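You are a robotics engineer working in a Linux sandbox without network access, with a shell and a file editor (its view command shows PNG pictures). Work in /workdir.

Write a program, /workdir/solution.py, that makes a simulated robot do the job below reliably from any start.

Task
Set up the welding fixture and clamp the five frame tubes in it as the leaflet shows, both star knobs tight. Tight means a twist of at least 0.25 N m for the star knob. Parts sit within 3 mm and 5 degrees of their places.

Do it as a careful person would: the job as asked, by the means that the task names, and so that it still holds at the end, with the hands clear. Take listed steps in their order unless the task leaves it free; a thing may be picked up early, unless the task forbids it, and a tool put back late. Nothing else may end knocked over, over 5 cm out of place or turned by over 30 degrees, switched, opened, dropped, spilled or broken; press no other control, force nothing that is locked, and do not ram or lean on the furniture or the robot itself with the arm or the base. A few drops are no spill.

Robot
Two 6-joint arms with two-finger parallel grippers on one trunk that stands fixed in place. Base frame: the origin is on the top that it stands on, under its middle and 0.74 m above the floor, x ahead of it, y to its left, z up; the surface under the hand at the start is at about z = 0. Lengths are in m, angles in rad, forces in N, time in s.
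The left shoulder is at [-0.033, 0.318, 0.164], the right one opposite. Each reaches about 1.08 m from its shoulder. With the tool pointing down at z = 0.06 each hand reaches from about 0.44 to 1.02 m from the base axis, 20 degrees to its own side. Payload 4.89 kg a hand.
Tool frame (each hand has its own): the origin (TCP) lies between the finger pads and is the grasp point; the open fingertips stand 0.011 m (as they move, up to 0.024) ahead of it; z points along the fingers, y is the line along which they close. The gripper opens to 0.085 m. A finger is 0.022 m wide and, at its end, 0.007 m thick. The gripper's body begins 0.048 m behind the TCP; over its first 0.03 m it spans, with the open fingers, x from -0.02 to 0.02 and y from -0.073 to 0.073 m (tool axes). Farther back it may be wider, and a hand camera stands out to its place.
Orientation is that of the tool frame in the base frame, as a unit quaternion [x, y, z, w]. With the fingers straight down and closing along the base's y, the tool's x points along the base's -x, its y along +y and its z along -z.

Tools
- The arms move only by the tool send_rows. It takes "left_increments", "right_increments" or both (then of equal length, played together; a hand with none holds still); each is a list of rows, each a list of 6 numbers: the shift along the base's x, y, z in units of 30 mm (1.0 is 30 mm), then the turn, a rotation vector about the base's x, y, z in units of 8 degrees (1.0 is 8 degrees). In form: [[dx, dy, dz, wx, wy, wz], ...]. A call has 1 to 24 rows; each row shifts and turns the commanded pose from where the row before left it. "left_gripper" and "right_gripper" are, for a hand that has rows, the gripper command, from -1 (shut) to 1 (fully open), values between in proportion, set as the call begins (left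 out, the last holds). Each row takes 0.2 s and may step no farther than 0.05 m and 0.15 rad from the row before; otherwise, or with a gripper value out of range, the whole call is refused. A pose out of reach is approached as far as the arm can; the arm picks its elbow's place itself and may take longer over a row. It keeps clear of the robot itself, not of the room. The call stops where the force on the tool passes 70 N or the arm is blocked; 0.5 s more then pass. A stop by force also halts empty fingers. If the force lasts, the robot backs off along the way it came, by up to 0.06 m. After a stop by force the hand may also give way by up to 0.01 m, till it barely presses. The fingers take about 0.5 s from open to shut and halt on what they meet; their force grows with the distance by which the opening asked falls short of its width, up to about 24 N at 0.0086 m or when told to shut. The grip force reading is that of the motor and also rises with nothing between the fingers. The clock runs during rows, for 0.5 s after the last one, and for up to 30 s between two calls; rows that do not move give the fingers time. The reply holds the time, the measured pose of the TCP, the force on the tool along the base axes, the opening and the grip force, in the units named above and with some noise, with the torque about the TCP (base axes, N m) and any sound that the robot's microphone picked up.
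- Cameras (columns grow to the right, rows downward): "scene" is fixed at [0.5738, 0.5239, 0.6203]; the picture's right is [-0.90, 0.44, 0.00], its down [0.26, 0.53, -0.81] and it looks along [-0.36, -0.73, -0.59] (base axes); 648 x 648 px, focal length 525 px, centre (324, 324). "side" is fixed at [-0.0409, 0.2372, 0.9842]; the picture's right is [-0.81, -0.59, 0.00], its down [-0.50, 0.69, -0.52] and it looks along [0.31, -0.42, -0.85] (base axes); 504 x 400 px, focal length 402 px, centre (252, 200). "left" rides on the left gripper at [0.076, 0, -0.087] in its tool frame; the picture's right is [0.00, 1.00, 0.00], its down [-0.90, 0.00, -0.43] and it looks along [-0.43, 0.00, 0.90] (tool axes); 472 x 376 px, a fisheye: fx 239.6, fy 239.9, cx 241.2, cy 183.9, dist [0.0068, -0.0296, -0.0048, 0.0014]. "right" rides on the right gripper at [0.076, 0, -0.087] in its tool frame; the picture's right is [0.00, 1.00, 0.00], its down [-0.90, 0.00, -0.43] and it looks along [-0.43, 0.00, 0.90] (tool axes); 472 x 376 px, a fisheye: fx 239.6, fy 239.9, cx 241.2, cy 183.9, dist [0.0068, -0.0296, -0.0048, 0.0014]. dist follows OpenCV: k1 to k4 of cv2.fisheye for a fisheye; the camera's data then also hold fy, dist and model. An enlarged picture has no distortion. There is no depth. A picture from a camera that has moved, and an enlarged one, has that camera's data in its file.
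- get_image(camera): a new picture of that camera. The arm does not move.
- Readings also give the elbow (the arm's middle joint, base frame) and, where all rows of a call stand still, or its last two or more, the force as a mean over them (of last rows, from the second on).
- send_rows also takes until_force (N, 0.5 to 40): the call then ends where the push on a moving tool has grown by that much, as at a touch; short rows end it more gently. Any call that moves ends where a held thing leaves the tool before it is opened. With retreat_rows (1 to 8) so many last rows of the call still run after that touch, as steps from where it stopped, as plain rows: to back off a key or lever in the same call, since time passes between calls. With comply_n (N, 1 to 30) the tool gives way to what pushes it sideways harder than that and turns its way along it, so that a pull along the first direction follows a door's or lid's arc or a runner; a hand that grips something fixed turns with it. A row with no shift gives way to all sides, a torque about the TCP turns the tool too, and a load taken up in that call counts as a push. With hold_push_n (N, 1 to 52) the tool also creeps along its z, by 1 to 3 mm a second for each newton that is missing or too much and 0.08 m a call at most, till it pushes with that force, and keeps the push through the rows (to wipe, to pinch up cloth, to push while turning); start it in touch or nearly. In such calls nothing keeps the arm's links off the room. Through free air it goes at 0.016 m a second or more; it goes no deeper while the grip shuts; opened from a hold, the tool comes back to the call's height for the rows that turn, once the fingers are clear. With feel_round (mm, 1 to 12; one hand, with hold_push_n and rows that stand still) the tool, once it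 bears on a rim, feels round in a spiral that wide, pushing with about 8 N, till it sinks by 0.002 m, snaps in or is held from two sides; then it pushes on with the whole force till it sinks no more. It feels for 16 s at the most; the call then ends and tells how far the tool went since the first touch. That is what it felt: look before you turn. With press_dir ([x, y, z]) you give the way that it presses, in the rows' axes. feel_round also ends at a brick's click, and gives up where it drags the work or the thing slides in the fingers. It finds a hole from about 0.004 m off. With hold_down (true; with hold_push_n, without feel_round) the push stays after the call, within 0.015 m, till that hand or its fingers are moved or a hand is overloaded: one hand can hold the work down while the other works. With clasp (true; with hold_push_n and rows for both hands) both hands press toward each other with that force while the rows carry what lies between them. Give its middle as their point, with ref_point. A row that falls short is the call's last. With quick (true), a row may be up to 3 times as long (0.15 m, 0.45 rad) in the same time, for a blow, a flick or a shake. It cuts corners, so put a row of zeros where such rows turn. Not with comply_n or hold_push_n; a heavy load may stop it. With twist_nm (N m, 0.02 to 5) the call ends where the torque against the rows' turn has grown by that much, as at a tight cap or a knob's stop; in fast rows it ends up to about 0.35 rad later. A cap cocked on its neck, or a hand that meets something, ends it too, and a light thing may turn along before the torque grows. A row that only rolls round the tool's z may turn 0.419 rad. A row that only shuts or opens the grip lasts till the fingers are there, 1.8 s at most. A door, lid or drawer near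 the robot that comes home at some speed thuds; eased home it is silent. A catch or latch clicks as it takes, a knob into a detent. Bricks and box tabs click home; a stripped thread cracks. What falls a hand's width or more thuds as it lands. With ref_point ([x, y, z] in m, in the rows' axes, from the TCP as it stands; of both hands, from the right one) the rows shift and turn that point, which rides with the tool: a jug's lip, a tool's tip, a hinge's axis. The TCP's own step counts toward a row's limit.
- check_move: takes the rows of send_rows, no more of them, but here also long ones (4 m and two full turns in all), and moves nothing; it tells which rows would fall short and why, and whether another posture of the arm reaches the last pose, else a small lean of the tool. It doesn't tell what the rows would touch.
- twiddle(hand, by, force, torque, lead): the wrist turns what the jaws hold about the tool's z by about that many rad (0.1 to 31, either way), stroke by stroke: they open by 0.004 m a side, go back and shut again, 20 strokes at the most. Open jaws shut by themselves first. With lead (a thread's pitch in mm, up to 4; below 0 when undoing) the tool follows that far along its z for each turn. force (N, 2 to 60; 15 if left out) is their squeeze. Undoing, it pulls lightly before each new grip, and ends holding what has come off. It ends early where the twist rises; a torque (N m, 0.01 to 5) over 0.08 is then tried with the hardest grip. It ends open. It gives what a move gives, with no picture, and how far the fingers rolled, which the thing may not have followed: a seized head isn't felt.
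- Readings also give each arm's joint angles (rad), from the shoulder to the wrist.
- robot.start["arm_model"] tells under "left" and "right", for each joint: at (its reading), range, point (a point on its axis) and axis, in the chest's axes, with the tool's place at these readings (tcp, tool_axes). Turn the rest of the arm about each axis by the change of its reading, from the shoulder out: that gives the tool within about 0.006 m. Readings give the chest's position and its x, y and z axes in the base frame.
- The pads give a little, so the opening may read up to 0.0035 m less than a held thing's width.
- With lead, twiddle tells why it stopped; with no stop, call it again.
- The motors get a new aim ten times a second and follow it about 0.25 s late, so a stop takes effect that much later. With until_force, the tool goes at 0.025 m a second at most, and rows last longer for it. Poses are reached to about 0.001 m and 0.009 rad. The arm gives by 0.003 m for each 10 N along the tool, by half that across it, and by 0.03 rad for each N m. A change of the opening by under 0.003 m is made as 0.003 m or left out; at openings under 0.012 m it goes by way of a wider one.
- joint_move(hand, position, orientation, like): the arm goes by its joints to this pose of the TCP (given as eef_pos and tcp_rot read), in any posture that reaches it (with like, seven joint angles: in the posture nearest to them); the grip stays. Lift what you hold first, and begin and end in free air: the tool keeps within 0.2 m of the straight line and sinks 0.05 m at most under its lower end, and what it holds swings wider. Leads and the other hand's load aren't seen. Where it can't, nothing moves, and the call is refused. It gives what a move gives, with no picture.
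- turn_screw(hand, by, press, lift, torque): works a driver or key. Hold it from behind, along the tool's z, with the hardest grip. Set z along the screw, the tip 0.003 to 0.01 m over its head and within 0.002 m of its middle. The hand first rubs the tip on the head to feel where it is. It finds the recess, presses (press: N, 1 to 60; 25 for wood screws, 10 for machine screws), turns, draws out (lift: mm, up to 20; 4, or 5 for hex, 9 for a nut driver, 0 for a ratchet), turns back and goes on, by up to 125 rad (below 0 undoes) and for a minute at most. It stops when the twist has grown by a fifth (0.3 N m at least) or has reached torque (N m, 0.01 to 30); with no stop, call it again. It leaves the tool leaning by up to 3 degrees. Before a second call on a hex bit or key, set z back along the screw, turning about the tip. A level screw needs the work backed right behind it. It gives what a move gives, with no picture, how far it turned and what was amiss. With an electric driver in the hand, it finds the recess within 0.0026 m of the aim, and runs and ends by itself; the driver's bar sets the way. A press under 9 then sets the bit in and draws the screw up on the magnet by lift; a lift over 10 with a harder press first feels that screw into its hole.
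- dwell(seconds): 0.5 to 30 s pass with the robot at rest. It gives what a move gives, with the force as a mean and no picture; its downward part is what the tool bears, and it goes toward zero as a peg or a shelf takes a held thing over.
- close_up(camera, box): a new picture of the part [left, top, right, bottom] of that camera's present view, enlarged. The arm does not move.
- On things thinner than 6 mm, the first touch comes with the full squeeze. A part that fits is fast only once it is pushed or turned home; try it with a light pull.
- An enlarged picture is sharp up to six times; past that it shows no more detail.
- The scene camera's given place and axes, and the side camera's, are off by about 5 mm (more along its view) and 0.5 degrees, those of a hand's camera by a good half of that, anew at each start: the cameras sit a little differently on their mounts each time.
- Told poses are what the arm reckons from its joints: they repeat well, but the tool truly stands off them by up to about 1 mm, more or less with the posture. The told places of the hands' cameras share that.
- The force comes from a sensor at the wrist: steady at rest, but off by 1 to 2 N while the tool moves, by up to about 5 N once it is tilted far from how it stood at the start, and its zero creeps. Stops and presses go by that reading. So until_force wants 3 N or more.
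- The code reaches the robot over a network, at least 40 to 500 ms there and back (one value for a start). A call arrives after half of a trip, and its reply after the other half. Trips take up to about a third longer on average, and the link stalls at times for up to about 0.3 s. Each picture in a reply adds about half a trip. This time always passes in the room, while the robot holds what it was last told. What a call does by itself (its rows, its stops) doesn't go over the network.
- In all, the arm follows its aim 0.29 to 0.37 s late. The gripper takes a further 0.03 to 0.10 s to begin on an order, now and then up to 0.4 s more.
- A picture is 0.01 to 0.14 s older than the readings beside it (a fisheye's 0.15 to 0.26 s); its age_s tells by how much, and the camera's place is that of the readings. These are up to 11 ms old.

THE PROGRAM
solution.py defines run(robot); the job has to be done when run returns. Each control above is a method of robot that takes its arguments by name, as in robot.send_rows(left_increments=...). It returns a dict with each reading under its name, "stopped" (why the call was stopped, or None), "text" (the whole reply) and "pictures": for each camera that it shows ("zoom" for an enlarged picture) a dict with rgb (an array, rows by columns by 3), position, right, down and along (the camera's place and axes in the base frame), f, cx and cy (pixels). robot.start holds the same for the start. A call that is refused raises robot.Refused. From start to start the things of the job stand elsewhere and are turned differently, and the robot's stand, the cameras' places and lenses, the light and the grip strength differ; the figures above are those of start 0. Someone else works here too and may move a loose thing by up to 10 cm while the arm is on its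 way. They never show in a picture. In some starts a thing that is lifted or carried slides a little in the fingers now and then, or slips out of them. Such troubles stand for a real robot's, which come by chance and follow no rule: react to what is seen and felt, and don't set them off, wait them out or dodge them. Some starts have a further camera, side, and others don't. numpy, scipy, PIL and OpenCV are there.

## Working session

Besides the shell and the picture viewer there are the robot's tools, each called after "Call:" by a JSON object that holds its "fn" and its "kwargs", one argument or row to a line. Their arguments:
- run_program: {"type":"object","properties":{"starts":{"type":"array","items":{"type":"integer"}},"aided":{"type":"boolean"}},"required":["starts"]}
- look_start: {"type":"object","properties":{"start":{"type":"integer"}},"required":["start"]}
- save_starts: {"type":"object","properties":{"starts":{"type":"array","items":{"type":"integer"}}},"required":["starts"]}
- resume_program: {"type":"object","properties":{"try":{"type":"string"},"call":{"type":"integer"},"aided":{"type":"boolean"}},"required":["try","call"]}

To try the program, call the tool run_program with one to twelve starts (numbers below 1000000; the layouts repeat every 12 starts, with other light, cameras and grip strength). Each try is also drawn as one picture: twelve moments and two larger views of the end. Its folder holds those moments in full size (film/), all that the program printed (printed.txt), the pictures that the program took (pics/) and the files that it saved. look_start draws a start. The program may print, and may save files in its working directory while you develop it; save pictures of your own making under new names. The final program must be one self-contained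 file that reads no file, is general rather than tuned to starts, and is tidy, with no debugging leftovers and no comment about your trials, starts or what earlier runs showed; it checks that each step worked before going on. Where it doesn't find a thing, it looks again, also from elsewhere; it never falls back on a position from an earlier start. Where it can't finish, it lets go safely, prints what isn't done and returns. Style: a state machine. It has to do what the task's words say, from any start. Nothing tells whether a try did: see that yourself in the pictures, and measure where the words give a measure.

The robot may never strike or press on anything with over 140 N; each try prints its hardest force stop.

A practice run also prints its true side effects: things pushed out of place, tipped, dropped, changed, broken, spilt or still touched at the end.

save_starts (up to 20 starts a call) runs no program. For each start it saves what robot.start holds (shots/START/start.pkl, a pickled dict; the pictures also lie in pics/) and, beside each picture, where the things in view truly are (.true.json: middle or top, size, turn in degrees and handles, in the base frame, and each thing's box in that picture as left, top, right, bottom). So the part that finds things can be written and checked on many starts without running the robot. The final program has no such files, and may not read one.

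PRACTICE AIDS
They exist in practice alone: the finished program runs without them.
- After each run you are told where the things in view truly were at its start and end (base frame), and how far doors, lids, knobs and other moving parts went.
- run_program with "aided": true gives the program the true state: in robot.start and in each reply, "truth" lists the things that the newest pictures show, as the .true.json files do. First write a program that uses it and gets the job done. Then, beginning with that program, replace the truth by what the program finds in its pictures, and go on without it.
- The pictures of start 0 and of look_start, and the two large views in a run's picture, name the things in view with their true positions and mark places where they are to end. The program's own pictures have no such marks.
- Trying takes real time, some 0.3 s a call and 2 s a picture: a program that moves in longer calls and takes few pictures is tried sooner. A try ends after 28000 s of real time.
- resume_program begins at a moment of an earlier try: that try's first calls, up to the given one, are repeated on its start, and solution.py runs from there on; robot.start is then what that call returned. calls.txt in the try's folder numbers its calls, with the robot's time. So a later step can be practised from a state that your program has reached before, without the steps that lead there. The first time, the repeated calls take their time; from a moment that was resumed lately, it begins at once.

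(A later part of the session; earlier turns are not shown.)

```bash
cd /workdir && ls -la . src dev runs shots v | head -120
```

```text
.:
total 48
drwxr-xr-x  9 agent agent 4096 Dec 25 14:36 .
drwxr-xr-x 22 root  root  4096 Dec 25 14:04 ..
drwxr-xr-x  2 agent agent 4096 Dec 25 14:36 dev
drwxr-xr-x  2 agent agent 4096 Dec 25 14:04 pics
drwxr-xr-x 10 agent agent 4096 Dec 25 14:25 runs
drwxr-xr-x 14 agent agent 4096 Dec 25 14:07 shots
-rw-r--r--  1 agent agent 4474 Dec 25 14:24 solution.py
drwxr-xr-x  2 agent agent 4096 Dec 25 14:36 src
drwxr-xr-x  3 agent agent 4096 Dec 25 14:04 start0
drwxr-xr-x  2 agent agent 4096 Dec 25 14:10 v

dev:
total 44
drwxr-xr-x 2 agent agent 4096 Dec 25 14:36 .
drwxr-xr-x 9 agent agent 4096 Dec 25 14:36 ..
-rw-r--r-- 1 agent agent 1568 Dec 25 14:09 base0.py
-rw-r--r-- 1 agent agent 2487 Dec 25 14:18 base1.py
-rw-r--r-- 1 agent agent 3078 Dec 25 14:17 cal1.py
-rw-r--r-- 1 agent agent  232 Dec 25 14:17 cal3r.npy
-rw-r--r-- 1 agent agent  469 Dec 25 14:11 cam.py
-rw-r--r-- 1 agent agent  886 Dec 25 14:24 meas.py
-rw-r--r-- 1 agent agent  477 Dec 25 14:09 mont.py
-rw-r--r-- 1 agent agent  436 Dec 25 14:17 showlog.py
-rw-r--r-- 1 agent agent  851 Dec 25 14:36 test_kin.py

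runs:
total 40
drwxr-xr-x 10 agent agent 4096 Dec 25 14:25 .
drwxr-xr-x  9 agent agent 4096 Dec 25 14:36 ..
drwxr-xr-x  4 agent agent 4096 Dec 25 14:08 002_start6
drwxr-xr-x  4 agent agent 4096 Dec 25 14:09 003_start6
drwxr-xr-x  4 agent agent 4096 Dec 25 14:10 004_start6
drwxr-xr-x  3 agent agent 4096 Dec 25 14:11 005_start2
drwxr-xr-x  4 agent agent 4096 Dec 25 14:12 006_start6
drwxr-xr-x  4 agent agent 4096 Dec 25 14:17 007_start3
drwxr-xr-x  4 agent agent 4096 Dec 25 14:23 008_start3
drwxr-xr-x  4 agent agent 4096 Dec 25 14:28 009_start3

shots:
total 56
drwxr-xr-x 14 agent agent 4096 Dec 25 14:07 .
drwxr-xr-x  9 agent agent 4096 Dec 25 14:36 ..
drwxr-xr-x  3 agent agent 4096 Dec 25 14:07 0
drwxr-xr-x  3 agent agent 4096 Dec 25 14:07 1
drwxr-xr-x  3 agent agent 4096 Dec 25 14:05 10
drwxr-xr-x  3 agent agent 4096 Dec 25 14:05 11
drwxr-xr-x  3 agent agent 4096 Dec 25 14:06 2
drwxr-xr-x  3 agent agent 4096 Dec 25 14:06 3
drwxr-xr-x  3 agent agent 4096 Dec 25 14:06 4
drwxr-xr-x  3 agent agent 4096 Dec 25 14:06 5
drwxr-xr-x  3 agent agent 4096 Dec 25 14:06 6
drwxr-xr-x  3 agent agent 4096 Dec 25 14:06 7
drwxr-xr-x  3 agent agent 4096 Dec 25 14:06 8
drwxr-xr-x  3 agent agent 4096 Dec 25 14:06 9

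src:
total 44
drwxr-xr-x 2 agent agent  4096 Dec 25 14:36 .
drwxr-xr-x 9 agent agent  4096 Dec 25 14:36 ..
-rw-r--r-- 1 agent agent  6492 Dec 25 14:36 10_head.py
-rw-r--r-- 1 agent agent  8407 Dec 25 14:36 20_things.py
-rw-r--r-- 1 agent agent 14469 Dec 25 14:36 30_arm.py

v:
total 21148
drwxr-xr-x 2 agent agent    4096 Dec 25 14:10 .
drwxr-xr-x 9 agent agent    4096 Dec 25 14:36 ..
-rw-r--r-- 1 agent agent 2435717 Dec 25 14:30 a.png
-rw-r--r-- 1 agent agent 2241274 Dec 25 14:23 b.png
-rw-r--r-- 1 agent agent 1428764 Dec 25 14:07 m_left0.png
-rw-r--r-- 1 agent agent 1478595 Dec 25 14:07 m_left1.png
-rw-r--r-- 1 agent agent 1498619 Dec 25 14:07 m_right0.png
-rw-r--r-- 1 agent agent 1457157 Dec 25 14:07 m_right1.png
-rw-r--r-- 1 agent agent 3710691 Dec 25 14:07 m_scene0.png
-rw-r--r-- 1 agent agent 3390037 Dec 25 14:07 m_scene1.png
-rw-r--r-- 1 agent agent 1985578 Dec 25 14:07 m_side0.png
-rw-r--r-- 1 agent agent 2008412 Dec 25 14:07 m_side1.png
```

```bash
cd /workdir && cat src/10_head.py src/20_things.py
```

```text
"""Set up the welding fixture as its leaflet shows and tighten both star knobs.

The hand cameras find the plate and the parts, a small planner picks grips and
collision-free paths, and every part is seated by touch and checked by sight.
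The job itself is the state machine `Job` at the end of this file.
"""
import heapq
import itertools
from dataclasses import dataclass, field

import cv2
import numpy as np
from scipy import ndimage, optimize
from scipy.spatial.transform import Rotation

X, Y, Z = np.eye(3)
HANDS = ("right", "left")


class Trouble(Exception):
    """A step did not work; the state machine decides what follows."""


# ------------------------------------------------------------------ frames


def frame(position=(0, 0, 0), rotation=None):
    """A 4 x 4 pose."""
    pose = np.eye(4)
    pose[:3, 3] = position
    if rotation is not None:
        pose[:3, :3] = rotation
    return pose


def turn(vector, position=(0, 0, 0)):
    """The pose at a position that is turned by a rotation vector."""
    return frame(position, Rotation.from_rotvec(vector).as_matrix())


def turn_about(point, vector):
    """The motion that turns by a rotation vector about a point."""
    return turn(vector, point) @ frame(-np.asarray(point))


def shifted(pose, offset):
    """A pose, or a stack of poses, moved in the base frame."""
    result = np.array(pose)
    result[..., :3, 3] += offset
    return result


def inverse(pose):
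    return frame(-pose[:3, 3] @ pose[:3, :3], pose[:3, :3].T)


def apply(pose, points):
    return np.asarray(points) @ pose[:3, :3].T + pose[:3, 3]


def unit(vector):
    return vector / np.maximum(np.linalg.norm(vector, axis=-1, keepdims=True), 1e-12)


def length(vector):
    return np.linalg.norm(vector, axis=-1)


def angle(a, b):
    return np.arccos(np.clip(np.sum(unit(a) * unit(b), axis=-1), -1, 1))


def difference(start, end):
    """The shift and the rotation vector, in base axes, from one pose to another."""
    rotation = Rotation.from_matrix(end[:3, :3] @ start[:3, :3].T)
    return end[:3, 3] - start[:3, 3], rotation.as_rotvec()


def between(start, end, share):
    shift, vector = difference(start, end)
    return shifted(turn_about(start[:3, 3], share * vector) @ start, share * shift)


def swing(a, b):
    """The shortest rotation vector that takes direction a to direction b."""
    return unit(np.cross(a, b)) * angle(a, b)


# ------------------------------------------------------------------ solids


@dataclass
class Prism:
    """A box along its own z with rounded side edges; a cylinder if fully rounded."""

    pose: np.ndarray
    half: tuple
    radius: float = 0.0
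    bevel: tuple = (0.0, 0.0)

    def moved(self, pose):
        return Prism(pose @ self.pose, self.half, self.radius, self.bevel)

    def ring(self, z, inset=0.0):
        a, b = self.half[0] - self.radius, self.half[1] - self.radius
        steps = 1 if self.radius == 0 else 3 if a > 0 else 7
        points = []
        for k, (sx, sy) in enumerate(((1, 1), (-1, 1), (-1, -1), (1, -1))):
            for t in (k + np.linspace(0, 1, steps)) * np.pi / 2:
                r = self.radius - inset
                points.append((sx * a + r * np.cos(t), sy * b + r * np.sin(t), z))
        return apply(self.pose, points)

    def corners(self):
        h, (low, high) = self.half[2], self.bevel
        rings = [self.ring(-h, low), self.ring(h, high)]
        rings += [self.ring(z) for z, cut in ((low - h, low), (h - high, high)) if cut]
        return np.vstack(rings)


def box(xs, ys, zs):
    low, high = np.array([xs, ys, zs]).T
    return Prism(frame((low + high) / 2), tuple((high - low) / 2))


def cylinder(x, y, radius, zs, bevel=(0.0, 0.0)):
    return Prism(frame((x, y, np.mean(zs))), (radius, radius, np.ptp(zs) / 2), radius, bevel)


def rod(a, b, radius):
    """The cylinder that encloses a capsule."""
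    a, b = np.asarray(a, float), np.asarray(b, float)
    pose = turn(swing(Z, b - a), (a + b) / 2)
    return Prism(pose, (radius, radius, length(b - a) / 2 + radius), radius)


class Solids:
    """A set of prisms, for distances and lines of sight."""

    def __init__(self, prisms):
        self.prisms = list(prisms)
        poses = np.array([p.pose for p in self.prisms]).reshape(-1, 4, 4)
        self.axes, self.middle = poses[:, :3, :3], poses[:, :3, 3]
        self.half = np.array([p.half for p in self.prisms]).reshape(-1, 3)
        self.radius = np.array([p.radius for p in self.prisms])

    def distance(self, points, within=0.1):
        """Signed distance of each point from the nearest solid, up to a limit."""
        flat = np.reshape(points, (-1, 3))
        nearest = np.full(len(flat), within)
        extent = np.einsum("kij,kj->ki", np.abs(self.axes), self.half) + within
        low, high = self.middle - extent, self.middle + extent
        for k in np.flatnonzero(np.all((low < flat.max(0)) & (high > flat.min(0)), axis=1)):
            near = np.flatnonzero(np.all((flat > low[k]) & (flat < high[k]), axis=1))
            d = np.abs((flat[near] - self.middle[k]) @ self.axes[k]) - self.half[k]
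            a, b, along = d[:, 0] + self.radius[k], d[:, 1] + self.radius[k], d[:, 2]
            across = _corner_distance(a, b) - self.radius[k]
            nearest[near] = np.minimum(nearest[near], _corner_distance(across, along))
        return nearest.reshape(np.shape(points)[:-1])

    def first_hit(self, origin, directions):
        """How far each ray goes before it meets the box of a solid."""
        nearest = np.full(len(directions), np.inf)
        for axes, middle, half in zip(self.axes, self.middle, self.half):
            start, way = (origin - middle) @ axes, directions @ axes + 1e-12
            a, b = (-half - start) / way, (half - start) / way
            enter, leave = np.minimum(a, b).max(1), np.maximum(a, b).min(1)
            nearest = np.where((enter < leave) & (enter > 0), np.minimum(nearest, enter), nearest)
        return nearest


def _corner_distance(a, b):
    return np.hypot(np.maximum(a, 0), np.maximum(b, 0)) + np.minimum(np.maximum(a, b), 0)


def first_ball_hit(origin, directions, balls):
    """How far each ray goes before it meets one of the balls (x, y, z, radius)."""
    offset = balls[:, :3] - origin
    along = directions @ offset.T
    inside = balls[:, 3] ** 2 - (np.sum(offset ** 2, axis=1) - along ** 2)
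    depth = along - np.sqrt(np.maximum(inside, 0))
    return np.where((inside > 0) & (depth > 0), depth, np.inf).min(1)


# ------------------------------------------------------------------ the parts


@dataclass(eq=False)
class Kind:
    """A kind of part, in its own frame."""

    name: str
    count: int
    colour: str
    body: list                  # the prisms that show the colour
    grips: list                 # (point, closing axis, width, cost)
    depths: tuple               # how far the fingertips may pass a grip point, best first
    rests: list                 # turns in which it can lie; the first is the usual one
    alike: list                 # turns that leave it as it was
    pegs: list = field(default_factory=list)
    bore: float = 0.0
    round: bool = False         # its turn about its own z does not matter

    def __post_init__(self):
        self.hulls = [p.corners() for p in self.body]
        self.corners = np.vstack(self.hulls + [p.corners() for p in self.pegs])
        shown = np.vstack(self.hulls)
        self.middle = (shown.min(0) + shown.max(0)) / 2
        self.size = length(self.corners - self.middle).max()
        self.skin = self._skin()

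    def _skin(self):
        """Points spread over the surface, as balls for the collision check."""
        points = []
        for prism in self.body + self.pegs:
            axes = [np.linspace(-h, h, 2 + int(h / 0.011)) for h in prism.half]
            grid = np.array(list(itertools.product(*axes)))
            if prism.radius == prism.half[0]:
                grid[:, :2] = unit(grid[:, :2]) * prism.radius
            points.append(apply(prism.pose, grid))
        points = np.vstack(points)
        return np.c_[points, np.zeros(len(points))]

    def resting(self, rest, yaw, x, y, floor):
        """Its pose with the middle over (x, y), lying on a floor of that height."""
        pose = turn(yaw * Z) @ rest
        middle = apply(pose, self.middle)
        lowest = apply(pose, self.corners)[:, 2].min()
        return shifted(pose, (x - middle[0], y - middle[1], floor - lowest))


def _spins(count):
    return [turn(Z * 2 * np.pi * k / count) for k in range(count)]


def _spokes(count):
    return [np.array([np.cos(t), np.sin(t), 0]) for t in np.arange(count) * np.pi / count]


def _tube(name, count, size, stations):
    grips = [((0, 0, s), axis, 0.025, 25 * abs(s)) for s in stations for axis in (X, Y)]
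    alike = [flip @ spin for flip in (np.eye(4), FLIP) for spin in _spins(4)]
    return Kind(name, count, "steel", [Prism(np.eye(4), (0.0125, 0.0125, size / 2), 0.003)],
                grips, (0.007, 0.004, 0.0), [turn(X * np.pi / 2)], alike)


FLIP = turn(X * np.pi)
ON_SIDE = turn(X * np.pi / 2)

BLOCK = Kind(
    "corner block", 4, "red",
    [box((-0.012, 0.062), (-0.012, 0.012), (0, 0.022)),
     box((-0.012, 0.012), (-0.012, 0.062), (0, 0.022))],
    [(s * along + 0.011 * Z, across, 0.024, 40 * (s - 0.028))
     for along, across in ((X, Y), (Y, X)) for s in (0.028, 0.034, 0.042, 0.050)],
    (0.007, 0.004, 0.0),
    [turn(np.radians(17) * unit(Y - X) * -1), np.eye(4), FLIP, ON_SIDE],
    [np.eye(4)],
    pegs=[cylinder(x, y, 0.0078, (-0.014, 0), (0.002, 0)) for x, y in ((0.05, 0), (0, 0.05))])
LONG_TUBE = _tube("long tube", 2, 0.325, (0,))
SHORT_TUBE = _tube("short tube", 3, 0.124, (0, -0.015, 0.015, -0.031, 0.031))
PIN = Kind(
    "stop pin", 4, "brass",
    [cylinder(0, 0, 0.012, (0, 0.038), (0, 0.002)), cylinder(0, 0, 0.0078, (-0.014, 0), (0.002, 0))],
    [(z * Z, axis, 0.024, cost) for z, cost in ((0.022, 0), (0.030, 0.3)) for axis in _spokes(12)],
    (0.008, 0.004), [np.eye(4), ON_SIDE, FLIP], _spins(24), round=True)
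BAR = Kind(
    "clamp bar", 2, "blue", [box((-0.09, 0.09), (-0.014, 0.014), (-0.005, 0.005))],
    [(s * X, Y, 0.028, 25 * abs(s)) for s in (0, -0.015, 0.015, -0.03, 0.03)],
    (0.0033, 0.002), [np.eye(4), ON_SIDE],
    [flip @ spin for flip in (np.eye(4), FLIP) for spin in _spins(2)], bore=0.006)
WASHER = Kind(
    "thick washer", 2, "steel", [cylinder(0, 0, 0.014, (-0.004, 0.004))],
    [((0, 0, 0), axis, 0.028, 0) for axis in _spokes(12)],
    (0.0024, 0.0015), [np.eye(4)],
    [flip @ spin for flip in (np.eye(4), FLIP) for spin in _spins(24)], bore=0.0065, round=True)
KNOB = Kind(
    "star knob", 2, "black",
    [cylinder(0, 0, 0.021, (0.014, 0.030))]
    + [Prism(spin @ frame((0, 0, 0.022)), (0.025, 0.0085, 0.008), 0.0085) for spin in _spins(6)[:3]],
    [((0, 0, 0.022), axis, 0.044, 0) for axis in _spokes(6)[1::2]],
    (0.007, 0.004), [np.eye(4), FLIP], _spins(24),
    pegs=[cylinder(0, 0, 0.011, (0, 0.014))])
KINDS = (BLOCK, LONG_TUBE, SHORT_TUBE, PIN, BAR, WASHER, KNOB)


@dataclass(eq=False)
class Part:
    kind: Kind
    pose: np.ndarray
    score: float = 0.0
    place: object = None        # where it has been built in
    failures: int = 0

    @property
    def middle(self):
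        return apply(self.pose, self.kind.middle)

    def prisms(self):
        return [p.moved(self.pose) for p in self.kind.body + self.kind.pegs]


# ------------------------------------------------------------------ the fixture
# The plate's frame lies in the middle of its top, x across it toward the leaflet.

PLATE_TOP = 0.040
HOLE_RADIUS = 0.008
STUDS = (-0.075, 0.075)
STUD_TOP = 0.052
THREAD_PITCH = 0.0015
HOLES = np.array([(0.05 * i, 0.05 * j + 0.025, 0) for i in range(-2, 3) for j in range(-4, 4)
                  if i or j not in (-2, 1)])
BENCH = ((-0.455, 0.340), (-0.600, 0.660))
RACK = ((-0.135, 0.125), (0.228, 0.442))
RACK_TOP = 0.018


@dataclass(eq=False)
class Place:
    """Where a part belongs, in the plate's frame."""

    step: int
    kind: Kind
    pose: np.ndarray
    label: str
    part: Part = None


def leaflet_places():
    """The places in the order of the leaflet's steps."""
    along_x, along_y = turn(Y * np.pi / 2), turn(X * np.pi / 2)
    corners = ((1, -1, 1), (1, 1, 2), (-1, -1, 0), (-1, 1, 3))
    steps = [
        (2, BLOCK, [turn(Z * quarter * np.pi / 2, (0.1 * i, 0.175 * j, 0)) for i, j, quarter in corners]),
        (3, LONG_TUBE, [shifted(along_y, (x, 0, 0.0125)) for x in (0.075, -0.075)]),
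        (4, SHORT_TUBE, [shifted(along_x, (0, y, 0.0125)) for y in (-0.15, 0.15)]),
        (5, PIN, [frame((0, y, 0)) for y in (-0.125, -0.025, 0.025, 0.125)]),
        (6, SHORT_TUBE, [shifted(along_x, (0, 0, 0.0125))]),
        (7, BAR, [frame((0, y, 0.030)) for y in STUDS]),
        (8, WASHER, [frame((0, y, 0.039)) for y in STUDS]),
        (9, KNOB, [frame((0, y, 0.043)) for y in STUDS]),
    ]
    return [Place(step, kind, pose, f"step {step}, {kind.name} {n} of {len(poses)}")
            for step, kind, poses in steps for n, pose in enumerate(poses, 1)]


def _board(ys, foot, top):
    """A leaflet that leans from its foot (x, z) to its top (x, z), with the stand behind it."""
    (x0, z0), (x1, z1) = foot, top
    lean = turn(Y * np.arctan2(x1 - x0, z1 - z0), (x0, 0, z0))
    return box((0, 0.02), ys, (0, np.hypot(x1 - x0, z1 - z0))).moved(lean)


def fixture(plate):
    """The plate with its lugs and studs, and the parts rack."""
    low = -PLATE_TOP
    prisms = [box((-0.125, 0.125), (-0.2, 0.2), (low, 0)),
              box((-0.02, 0.02), (-0.22, 0.22), (low, low + 0.008)),
              box(*RACK, (low, low + RACK_TOP))]
    prisms += [cylinder(0, y, 0.005, (0, STUD_TOP)) for y in STUDS]
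    return [p.moved(plate) for p in prisms]


def surroundings(plate):
    """What stands round the fixture and has to be left alone."""
    low = -PLATE_TOP
    prisms = [box((0.138, 0.35), (-0.227, 0.227), (low, low + 0.052)),      # plinth
              _board((-0.21, 0.21), (0.146, 0.012), (0.32, 0.31)),          # leaflet
              box((0.2, 0.33), (-0.21, 0.21), (0, 0.14)),
              box((0.342, 0.6), (-2, 2), (low, 2)),                         # wall
              box((-0.172, 0.008), (0.523, 0.675), (low, low + 0.035)),     # tray
              box((-0.17, 0.02), (0.68, 1.1), (low, low + 0.14)),           # next jobs
              _board((0.595, 1.0), (0.12, low), (0.29, 0.26)),
              box((0.18, 0.3), (0.595, 1.0), (low, 0.08)),
              box((-0.16, 0.05), (-1.3, -0.755), (low, low + 0.08)),
              _board((-1.3, -0.74), (0.08, low), (0.27, 0.25))]
    return [p.moved(plate) for p in prisms]


def mast():
    """The camera mast in the middle of the robot's stand."""
    return [cylinder(0, 0, 0.047, (0, 0.075)), box((-0.09, 0.05), (-0.05, 0.05), (0.06, 0.12)),
            rod((0, 0, 0.12), (-0.15, 0, 0.9), 0.025)]
```

```bash
cd /workdir && cat src/30_arm.py
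```

```text
# ------------------------------------------------------------------ arm model

FULL_OPENING = 0.085


def fingertip(opening):
    """How far the fingertips stand ahead of the TCP."""
    return np.sqrt(0.057 ** 2 - (opening / 2 - 0.0065) ** 2) - 0.033


def finger_balls(opening):
    """The fingers as balls (x, y, z, radius) in the tool frame."""
    y, tip = opening / 2, fingertip(opening)
    knuckle = np.array([0, y + 0.024, tip - 0.051, 0.012])
    root = np.array([0, 0.061, -0.062 - 0.3 * opening, 0.012])
    balls = [(x, y + 0.0036, tip - back, 0.0036)
             for x in (-0.0074, 0, 0.0074) for back in (0.0036, 0.011, 0.018, 0.026, 0.034)]
    balls += [(x, y + out, tip, 0) for x in (-0.011, 0.011) for out in (0, 0.007)]
    balls += [(0, y + 0.0066, tip - back, 0.0063) for back in (0.014, 0.023, 0.032)]
    balls += [(x, y + 0.009, tip - 0.046, 0.009) for x in (-0.007, 0.007)]
    balls += [(x, y / 2 + 0.01, -0.052, 0.009) for x in (-0.011, 0.011)]
    balls += list(np.linspace(knuckle, root, 3))
    balls = np.array(balls)
    return np.vstack([balls, balls * (1, -1, 1, 1)])


PALM_BALLS = np.array(
    [(0, y, -0.068, 0.021) for y in (-0.014, 0.014)] + [(0, y, -0.088, 0.031) for y in (-0.013, 0.013)]
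    + [(0, 0, -0.115, 0.04), (0.055, 0, -0.112, 0.013)]
    + [(-0.04, y, z, 0.018) for y in (-0.007, 0.007) for z in (-0.093, -0.108)])
CAMERA_BALL = np.array([(0.081, 0, -0.099, 0.022)])


def hand_balls(*openings):
    return np.vstack([finger_balls(w) for w in openings] + [PALM_BALLS, CAMERA_BALL])


class Arm:
    """Kinematics of one arm, elbow up. The left one is the right one's mirror image."""

    UPPER, FORE, OFFSET, WRIST, TOOL = 0.425, 0.392, 0.134, 0.100, 0.242
    LINK_RADII = np.array([0.066, 0.062, 0.056, 0.06, 0.043, 0.045, 0.045, 0.043])
    LINK_BALLS = (0, 3, 7, 3, 8, 4, 3, 4)
    LEVERS = np.array([0.9, 0.9, 0.65, 0.4, 0.35, 0.18])
    JOINTS = [0, 1, 3, 4, 5, 6]

    def __init__(self, model, chest):
        self.mirror = np.array([1, np.sign(model["axis"][0][2]), 1])
        self.shoulder = np.add(model["point"][0], chest)
        self.limits = np.array(model["range"])[self.JOINTS] + (0.08, -0.08)
        self.limits[2, 0] = 0.3
        self.limits[4] = 0.35, np.pi - 0.35

    def forward(self, q):
        """Tool poses and link axes (pairs of end points) for rows of joint angles."""
        q = np.atleast_2d(q).T[..., None]
        out, side = np.cos(q[0]) * X + np.sin(q[0]) * Y, np.cos(q[0]) * Y - np.sin(q[0]) * X
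        bend = q[1] + q[2]
        pitch = bend - q[3]
        elbow = self.UPPER * (np.sin(q[1]) * out + np.cos(q[1]) * Z)
        wrist = elbow + self.FORE * (np.sin(bend) * out + np.cos(bend) * Z)
        ahead = np.cos(pitch) * out - np.sin(pitch) * Z
        z = np.cos(q[4]) * side - np.sin(q[4]) * (np.sin(pitch) * out + np.cos(pitch) * Z)
        x = -np.cos(q[5]) * ahead - np.sin(q[5]) * np.cross(z, ahead)
        bow = wrist + self.OFFSET * side
        hub = bow + self.WRIST * ahead
        links = np.array([
            (0 * out - 0.13 * Z, 0 * out + 0.02 * Z), (0 * out, 0.155 * side),
            (0.138 * side, elbow + 0.138 * side), (elbow + 0.155 * side, elbow + 0.02 * side),
            (elbow + 0.007 * side, wrist + 0.007 * side), (wrist - 0.015 * side, bow),
            (bow - 0.015 * ahead, hub), (hub - 0.02 * z, hub + 0.1 * z)])
        x, z = x * self.mirror, z * self.mirror
        poses = np.tile(np.eye(4), (len(x), 1, 1))
        poses[:, :3] = np.stack([x, np.cross(z, x), z, hub * self.mirror + self.TOOL * z + self.shoulder], 2)
        return poses, links.transpose(2, 0, 1, 3) * self.mirror + self.shoulder

    def solve(self, poses):
        """Joint angles for tool poses, and whether the arm can take them."""
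        poses = np.reshape(poses, (-1, 4, 4))
        x, z = poses[:, :3, 0] * self.mirror, poses[:, :3, 2] * self.mirror
        hub = (poses[:, :3, 3] - self.shoulder) * self.mirror - self.TOOL * z
        reach = length(hub[:, :2])
        q0 = np.arctan2(hub[:, 1], hub[:, 0]) - np.arcsin(self.OFFSET / np.maximum(reach, self.OFFSET))
        out = np.c_[np.cos(q0), np.sin(q0), 0 * q0]
        q4 = angle(z, np.cross(Z, out))
        pitch = np.arctan2(-np.sum(z * out, 1), -z[:, 2])
        ahead = np.cos(pitch)[:, None] * out - np.sin(pitch)[:, None] * Z
        bow = hub - self.WRIST * ahead
        r, h = np.sum(bow * out, 1), bow[:, 2]
        cosine = (r * r + h * h - self.UPPER ** 2 - self.FORE ** 2) / (2 * self.UPPER * self.FORE)
        q2 = np.arccos(np.clip(cosine, -1, 1))
        q1 = np.arctan2(r, h) - np.arctan2(self.FORE * np.sin(q2), self.UPPER + self.FORE * np.cos(q2))
        q5 = np.arctan2(-np.sum(x * np.cross(z, ahead), 1), -np.sum(x * ahead, 1))
        q = np.c_[q0, q1, q2, q1 + q2 - pitch, q4, q5]
        allowed = np.all((q > self.limits[:, 0]) & (q < self.limits[:, 1]), axis=1)
        return q, allowed & (reach > self.OFFSET + 0.04)

    def balls(self, q, carried):
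        """The arm and the balls that ride with the tool: middles, radii, and the link axes."""
        poses, links = self.forward(q)
        middles = [np.linspace(links[:, k, 0], links[:, k, 1], n, axis=1)
                   for k, n in enumerate(self.LINK_BALLS)]
        middles.append(np.einsum("bij,nj->bni", poses[:, :3, :3], carried[:, :3]) + poses[:, None, :3, 3])
        radii = np.r_[np.repeat(self.LINK_RADII, self.LINK_BALLS), carried[:, 3]]
        return np.concatenate(middles, axis=1), radii, links

    def clearance(self, q, carried, solids):
        """For each posture, the least gap of the tool's balls and of the links.

        The links' gap counts toward the solids, the bench and the robot itself.
        """
        middles, radii, links = self.balls(q, carried)
        gaps = np.minimum(solids.distance(middles), middles[..., 2]) - radii
        first = np.cumsum((0,) + self.LINK_BALLS)
        tool = first[-1]
        link_gap = gaps[:, :tool].min(1)
        for link, beyond in ((0, 5), (1, 5), (2, 6), (4, 7)):
            a, b = links[:, None, link, 0], links[:, None, link, 1]
            offset = middles[:, first[beyond]:] - a
            share = np.clip(np.sum(offset * (b - a), -1) / np.sum((b - a) ** 2, -1), 0, 1)
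            own = length(offset - share[..., None] * (b - a)) - radii[first[beyond]:]
            link_gap = np.minimum(link_gap, own.min(1) - self.LINK_RADII[link])
        return gaps[:, tool:], link_gap

    def prisms(self, q, opening):
        """The whole arm as an obstacle for the other one."""
        poses, links = self.forward(q)
        hand = Prism(poses[0] @ frame((0.02, 0, -0.06)), (0.085, 0.075, 0.085))
        return [rod(a, b, r + 0.01) for (a, b), r in zip(links[0], self.LINK_RADII)] + [hand]


def tool_down(position, yaw=0.0):
    return turn(Z * yaw, position) @ turn(Y * np.pi)


# ------------------------------------------------------------------ paths

TRAVEL_FLOOR = 0.065            # nothing travels lower than this
TRAVEL_GAP = 0.012
LINK_GAP = 0.015


class Space:
    """The room as one arm finds it, with what its tool carries."""

    def __init__(self, arm, solids, carried):
        self.arm, self.solids, self.carried = arm, solids, carried

    def slack(self, q):
        """By how much postures keep the gaps that travelling needs."""
        tool, links = self.arm.clearance(q, self.carried, self.solids)
        poses, _ = self.arm.forward(q)
        heights = poses[:, 2, :3] @ self.carried[:, :3].T + poses[:, 2, 3:] - self.carried[:, 3]
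        return np.min([tool.min(1) - TRAVEL_GAP, links - LINK_GAP, heights.min(1) - TRAVEL_FLOOR], axis=0)

    def open_way(self, a, b, allowance):
        steps = 2 + int(np.abs(b - a) @ self.arm.LEVERS / 0.025)
        line = np.linspace(a, b, steps)
        return all(self.slack(q).min() >= allowance for q in (line[::5], line))

    def path(self, start, goal, rng):
        """Postures that lead from start to goal in straight lines of the joints."""
        allowance = min(0, self.slack(np.array([start, goal])).min()) - 0.001
        if self.open_way(start, goal, allowance):
            return [goal]
        ends, _ = self.arm.forward([start, goal])
        raised = [shifted(pose, Z * up) for pose in ends for up in (0.04, 0.1, 0.18, 0.3)]
        for count in (0, 60, 250):
            q, allowed = self.arm.solve(raised)
            nodes = np.vstack([q[allowed], self._scatter(start, goal, count, rng)])
            nodes = np.vstack([start, goal, nodes[self.slack(nodes) > 0]] if len(nodes) else [start, goal])
            way = self._search(nodes, allowance)
            if way:
                return way
        raise Trouble("no free path")

    def _scatter(self, start, goal, count, rng):
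        """Random postures with the tool down, between the two and round them."""
        if count == 0:
            return np.zeros((0, 6))
        spots = rng.uniform((0.25, -0.1, 0.12), (0.75, 0.1, 0.55), (count, 3))
        q, allowed = self.arm.solve([tool_down(s + self.arm.shoulder * (1, 1, 0)) for s in spots])
        for joint in (0, 5):
            low, high = sorted((start[joint], goal[joint]))
            q[:, joint] = np.clip(rng.uniform(low - 0.5, high + 0.5, count), *self.arm.limits[joint])
        return q[allowed]

    def _search(self, nodes, allowance):
        """The shortest way from node 0 to node 1; edges are checked as they come up."""
        cost = np.abs(nodes[:, None] - nodes[None]) @ self.arm.LEVERS + 0.15
        queue, before, checks = [(0.0, 0.0, 0, 0)], {}, 0
        while queue and checks < 400:
            _, spent, node, parent = heapq.heappop(queue)
            if node in before:
                continue
            checks += 1
            if node and not self.open_way(nodes[parent], nodes[node], allowance):
                continue
            before[node] = parent
            if node == 1:
                way = []
                while node:
                    way.insert(0, nodes[node])
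                    node = before[node]
                return way
            for other in range(1, len(nodes)):
                if other not in before:
                    total = spent + cost[node, other]
                    heapq.heappush(queue, (total + (other != 1) * 1.5 * cost[other, 1], total, other, node))
        return None


# ------------------------------------------------------------------ moving a hand


class Hand:
    """One arm of the real robot: its readings and its moves."""

    def __init__(self, robot, name, readings):
        self.robot, self.name, self.readings = robot, name, readings
        self.arm = Arm(robot.start["arm_model"][name], robot.start["chest position"])
        self.aim = self.pose            # the pose that was last commanded
        self.opening = FULL_OPENING     # the opening that was last asked for
        self.mount_error = np.eye(4)    # the true camera in the frame of the told one
        self.plate = None               # the plate's pose as this arm reckons it
        self.held = None                # a Part whose pose is in the tool frame

    def read(self, key):
        return np.array(self.readings[f"{self.name}_{key}"], float)

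    @property
    def pose(self):
        return frame(self.read("eef_pos"), Rotation.from_quat(self.read("tcp_rot")).as_matrix())

    @property
    def joints(self):
        return self.read("joint angles")[Arm.JOINTS]

    @property
    def width(self):
        return float(self.read("width"))

    def carried(self):
        balls = hand_balls(self.width)
        if self.held:
            skin = self.held.kind.skin
            balls = np.vstack([balls, np.c_[apply(self.held.pose, skin[:, :3]), skin[:, 3]]])
        return balls

    def note(self, reply):
        self.readings.update(reply)
        return reply

    def follow(self, poses, **options):
        """Send the poses as rows. Returns why the call was stopped, or None."""
        poses = list(poses)
        while poses:
            rows = []
            for pose in poses[:24]:
                shift, vector = difference(self.aim, pose)
                rows.append([float(v) for v in (*shift / 0.03, *np.degrees(vector) / 8)])
                self.aim = pose
            poses = poses[24:]
            reply = self.note(self.robot.send_rows(**{f"{self.name}_increments": rows}, **options))
            if reply["stopped"] or "hold_push_n" in options or "comply_n" in options:
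                self.aim = self.pose
            if reply["stopped"]:
                return reply["stopped"]
        return None

    def line(self, target, step=0.02, settle=0, **options):
        """Go straight to a pose."""
        shift, vector = difference(self.aim, target)
        count = int(max(length(shift) / step, length(vector) / min(0.12, 6 * step))) + 1
        poses = [between(self.aim, target, k / count) for k in range(1, count + 1)]
        return self.follow(poses + [target] * settle, **options)

    def glide(self, q, target=None):
        """Go along a straight line of the joints, easing in and out."""
        line, _ = self.arm.forward(np.linspace(self.joints, q, 41))
        steps = [difference(a, b) for a, b in zip(line, line[1:])]
        pace = max(max(length(s) / 0.044, length(v) / 0.13) for s, v in steps) * 40
        count = int(max(pace, np.abs(q - self.joints).max() / 0.2)) + 1
        shares = np.r_[0.4, np.ones(count - 1), 0.4, 0.2].cumsum()
        shares /= shares[-1]
        poses, _ = self.arm.forward(self.joints + shares[:, None] * (q - self.joints))
        target = poses[-1] if target is None else target
        before, after = inverse(line[0]) @ self.aim, inverse(poses[-1]) @ target
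        stopped = self.follow([p @ between(before, after, s) for p, s in zip(poses, shares)] + [target])
        shift, vector = difference(self.pose, target)
        if stopped or length(shift) > 0.006 or length(vector) > 0.04:
            self.aim = self.pose
            raise Trouble(f"the {self.name} arm did not get where it was sent ({stopped or 'it fell short'})")
        self.aim = between(self.aim, self.pose, 0.4)

    def grip(self, opening):
        self.opening = min(opening, FULL_OPENING)
        command = {f"{self.name}_gripper": 2 * self.opening / FULL_OPENING - 1}
        self.follow([self.aim] * 3, **command)

    def force(self, seconds=0.5):
        """The mean force on the tool at rest."""
        self.note(self.robot.dwell(seconds=seconds))
        return self.read("mean force")
```

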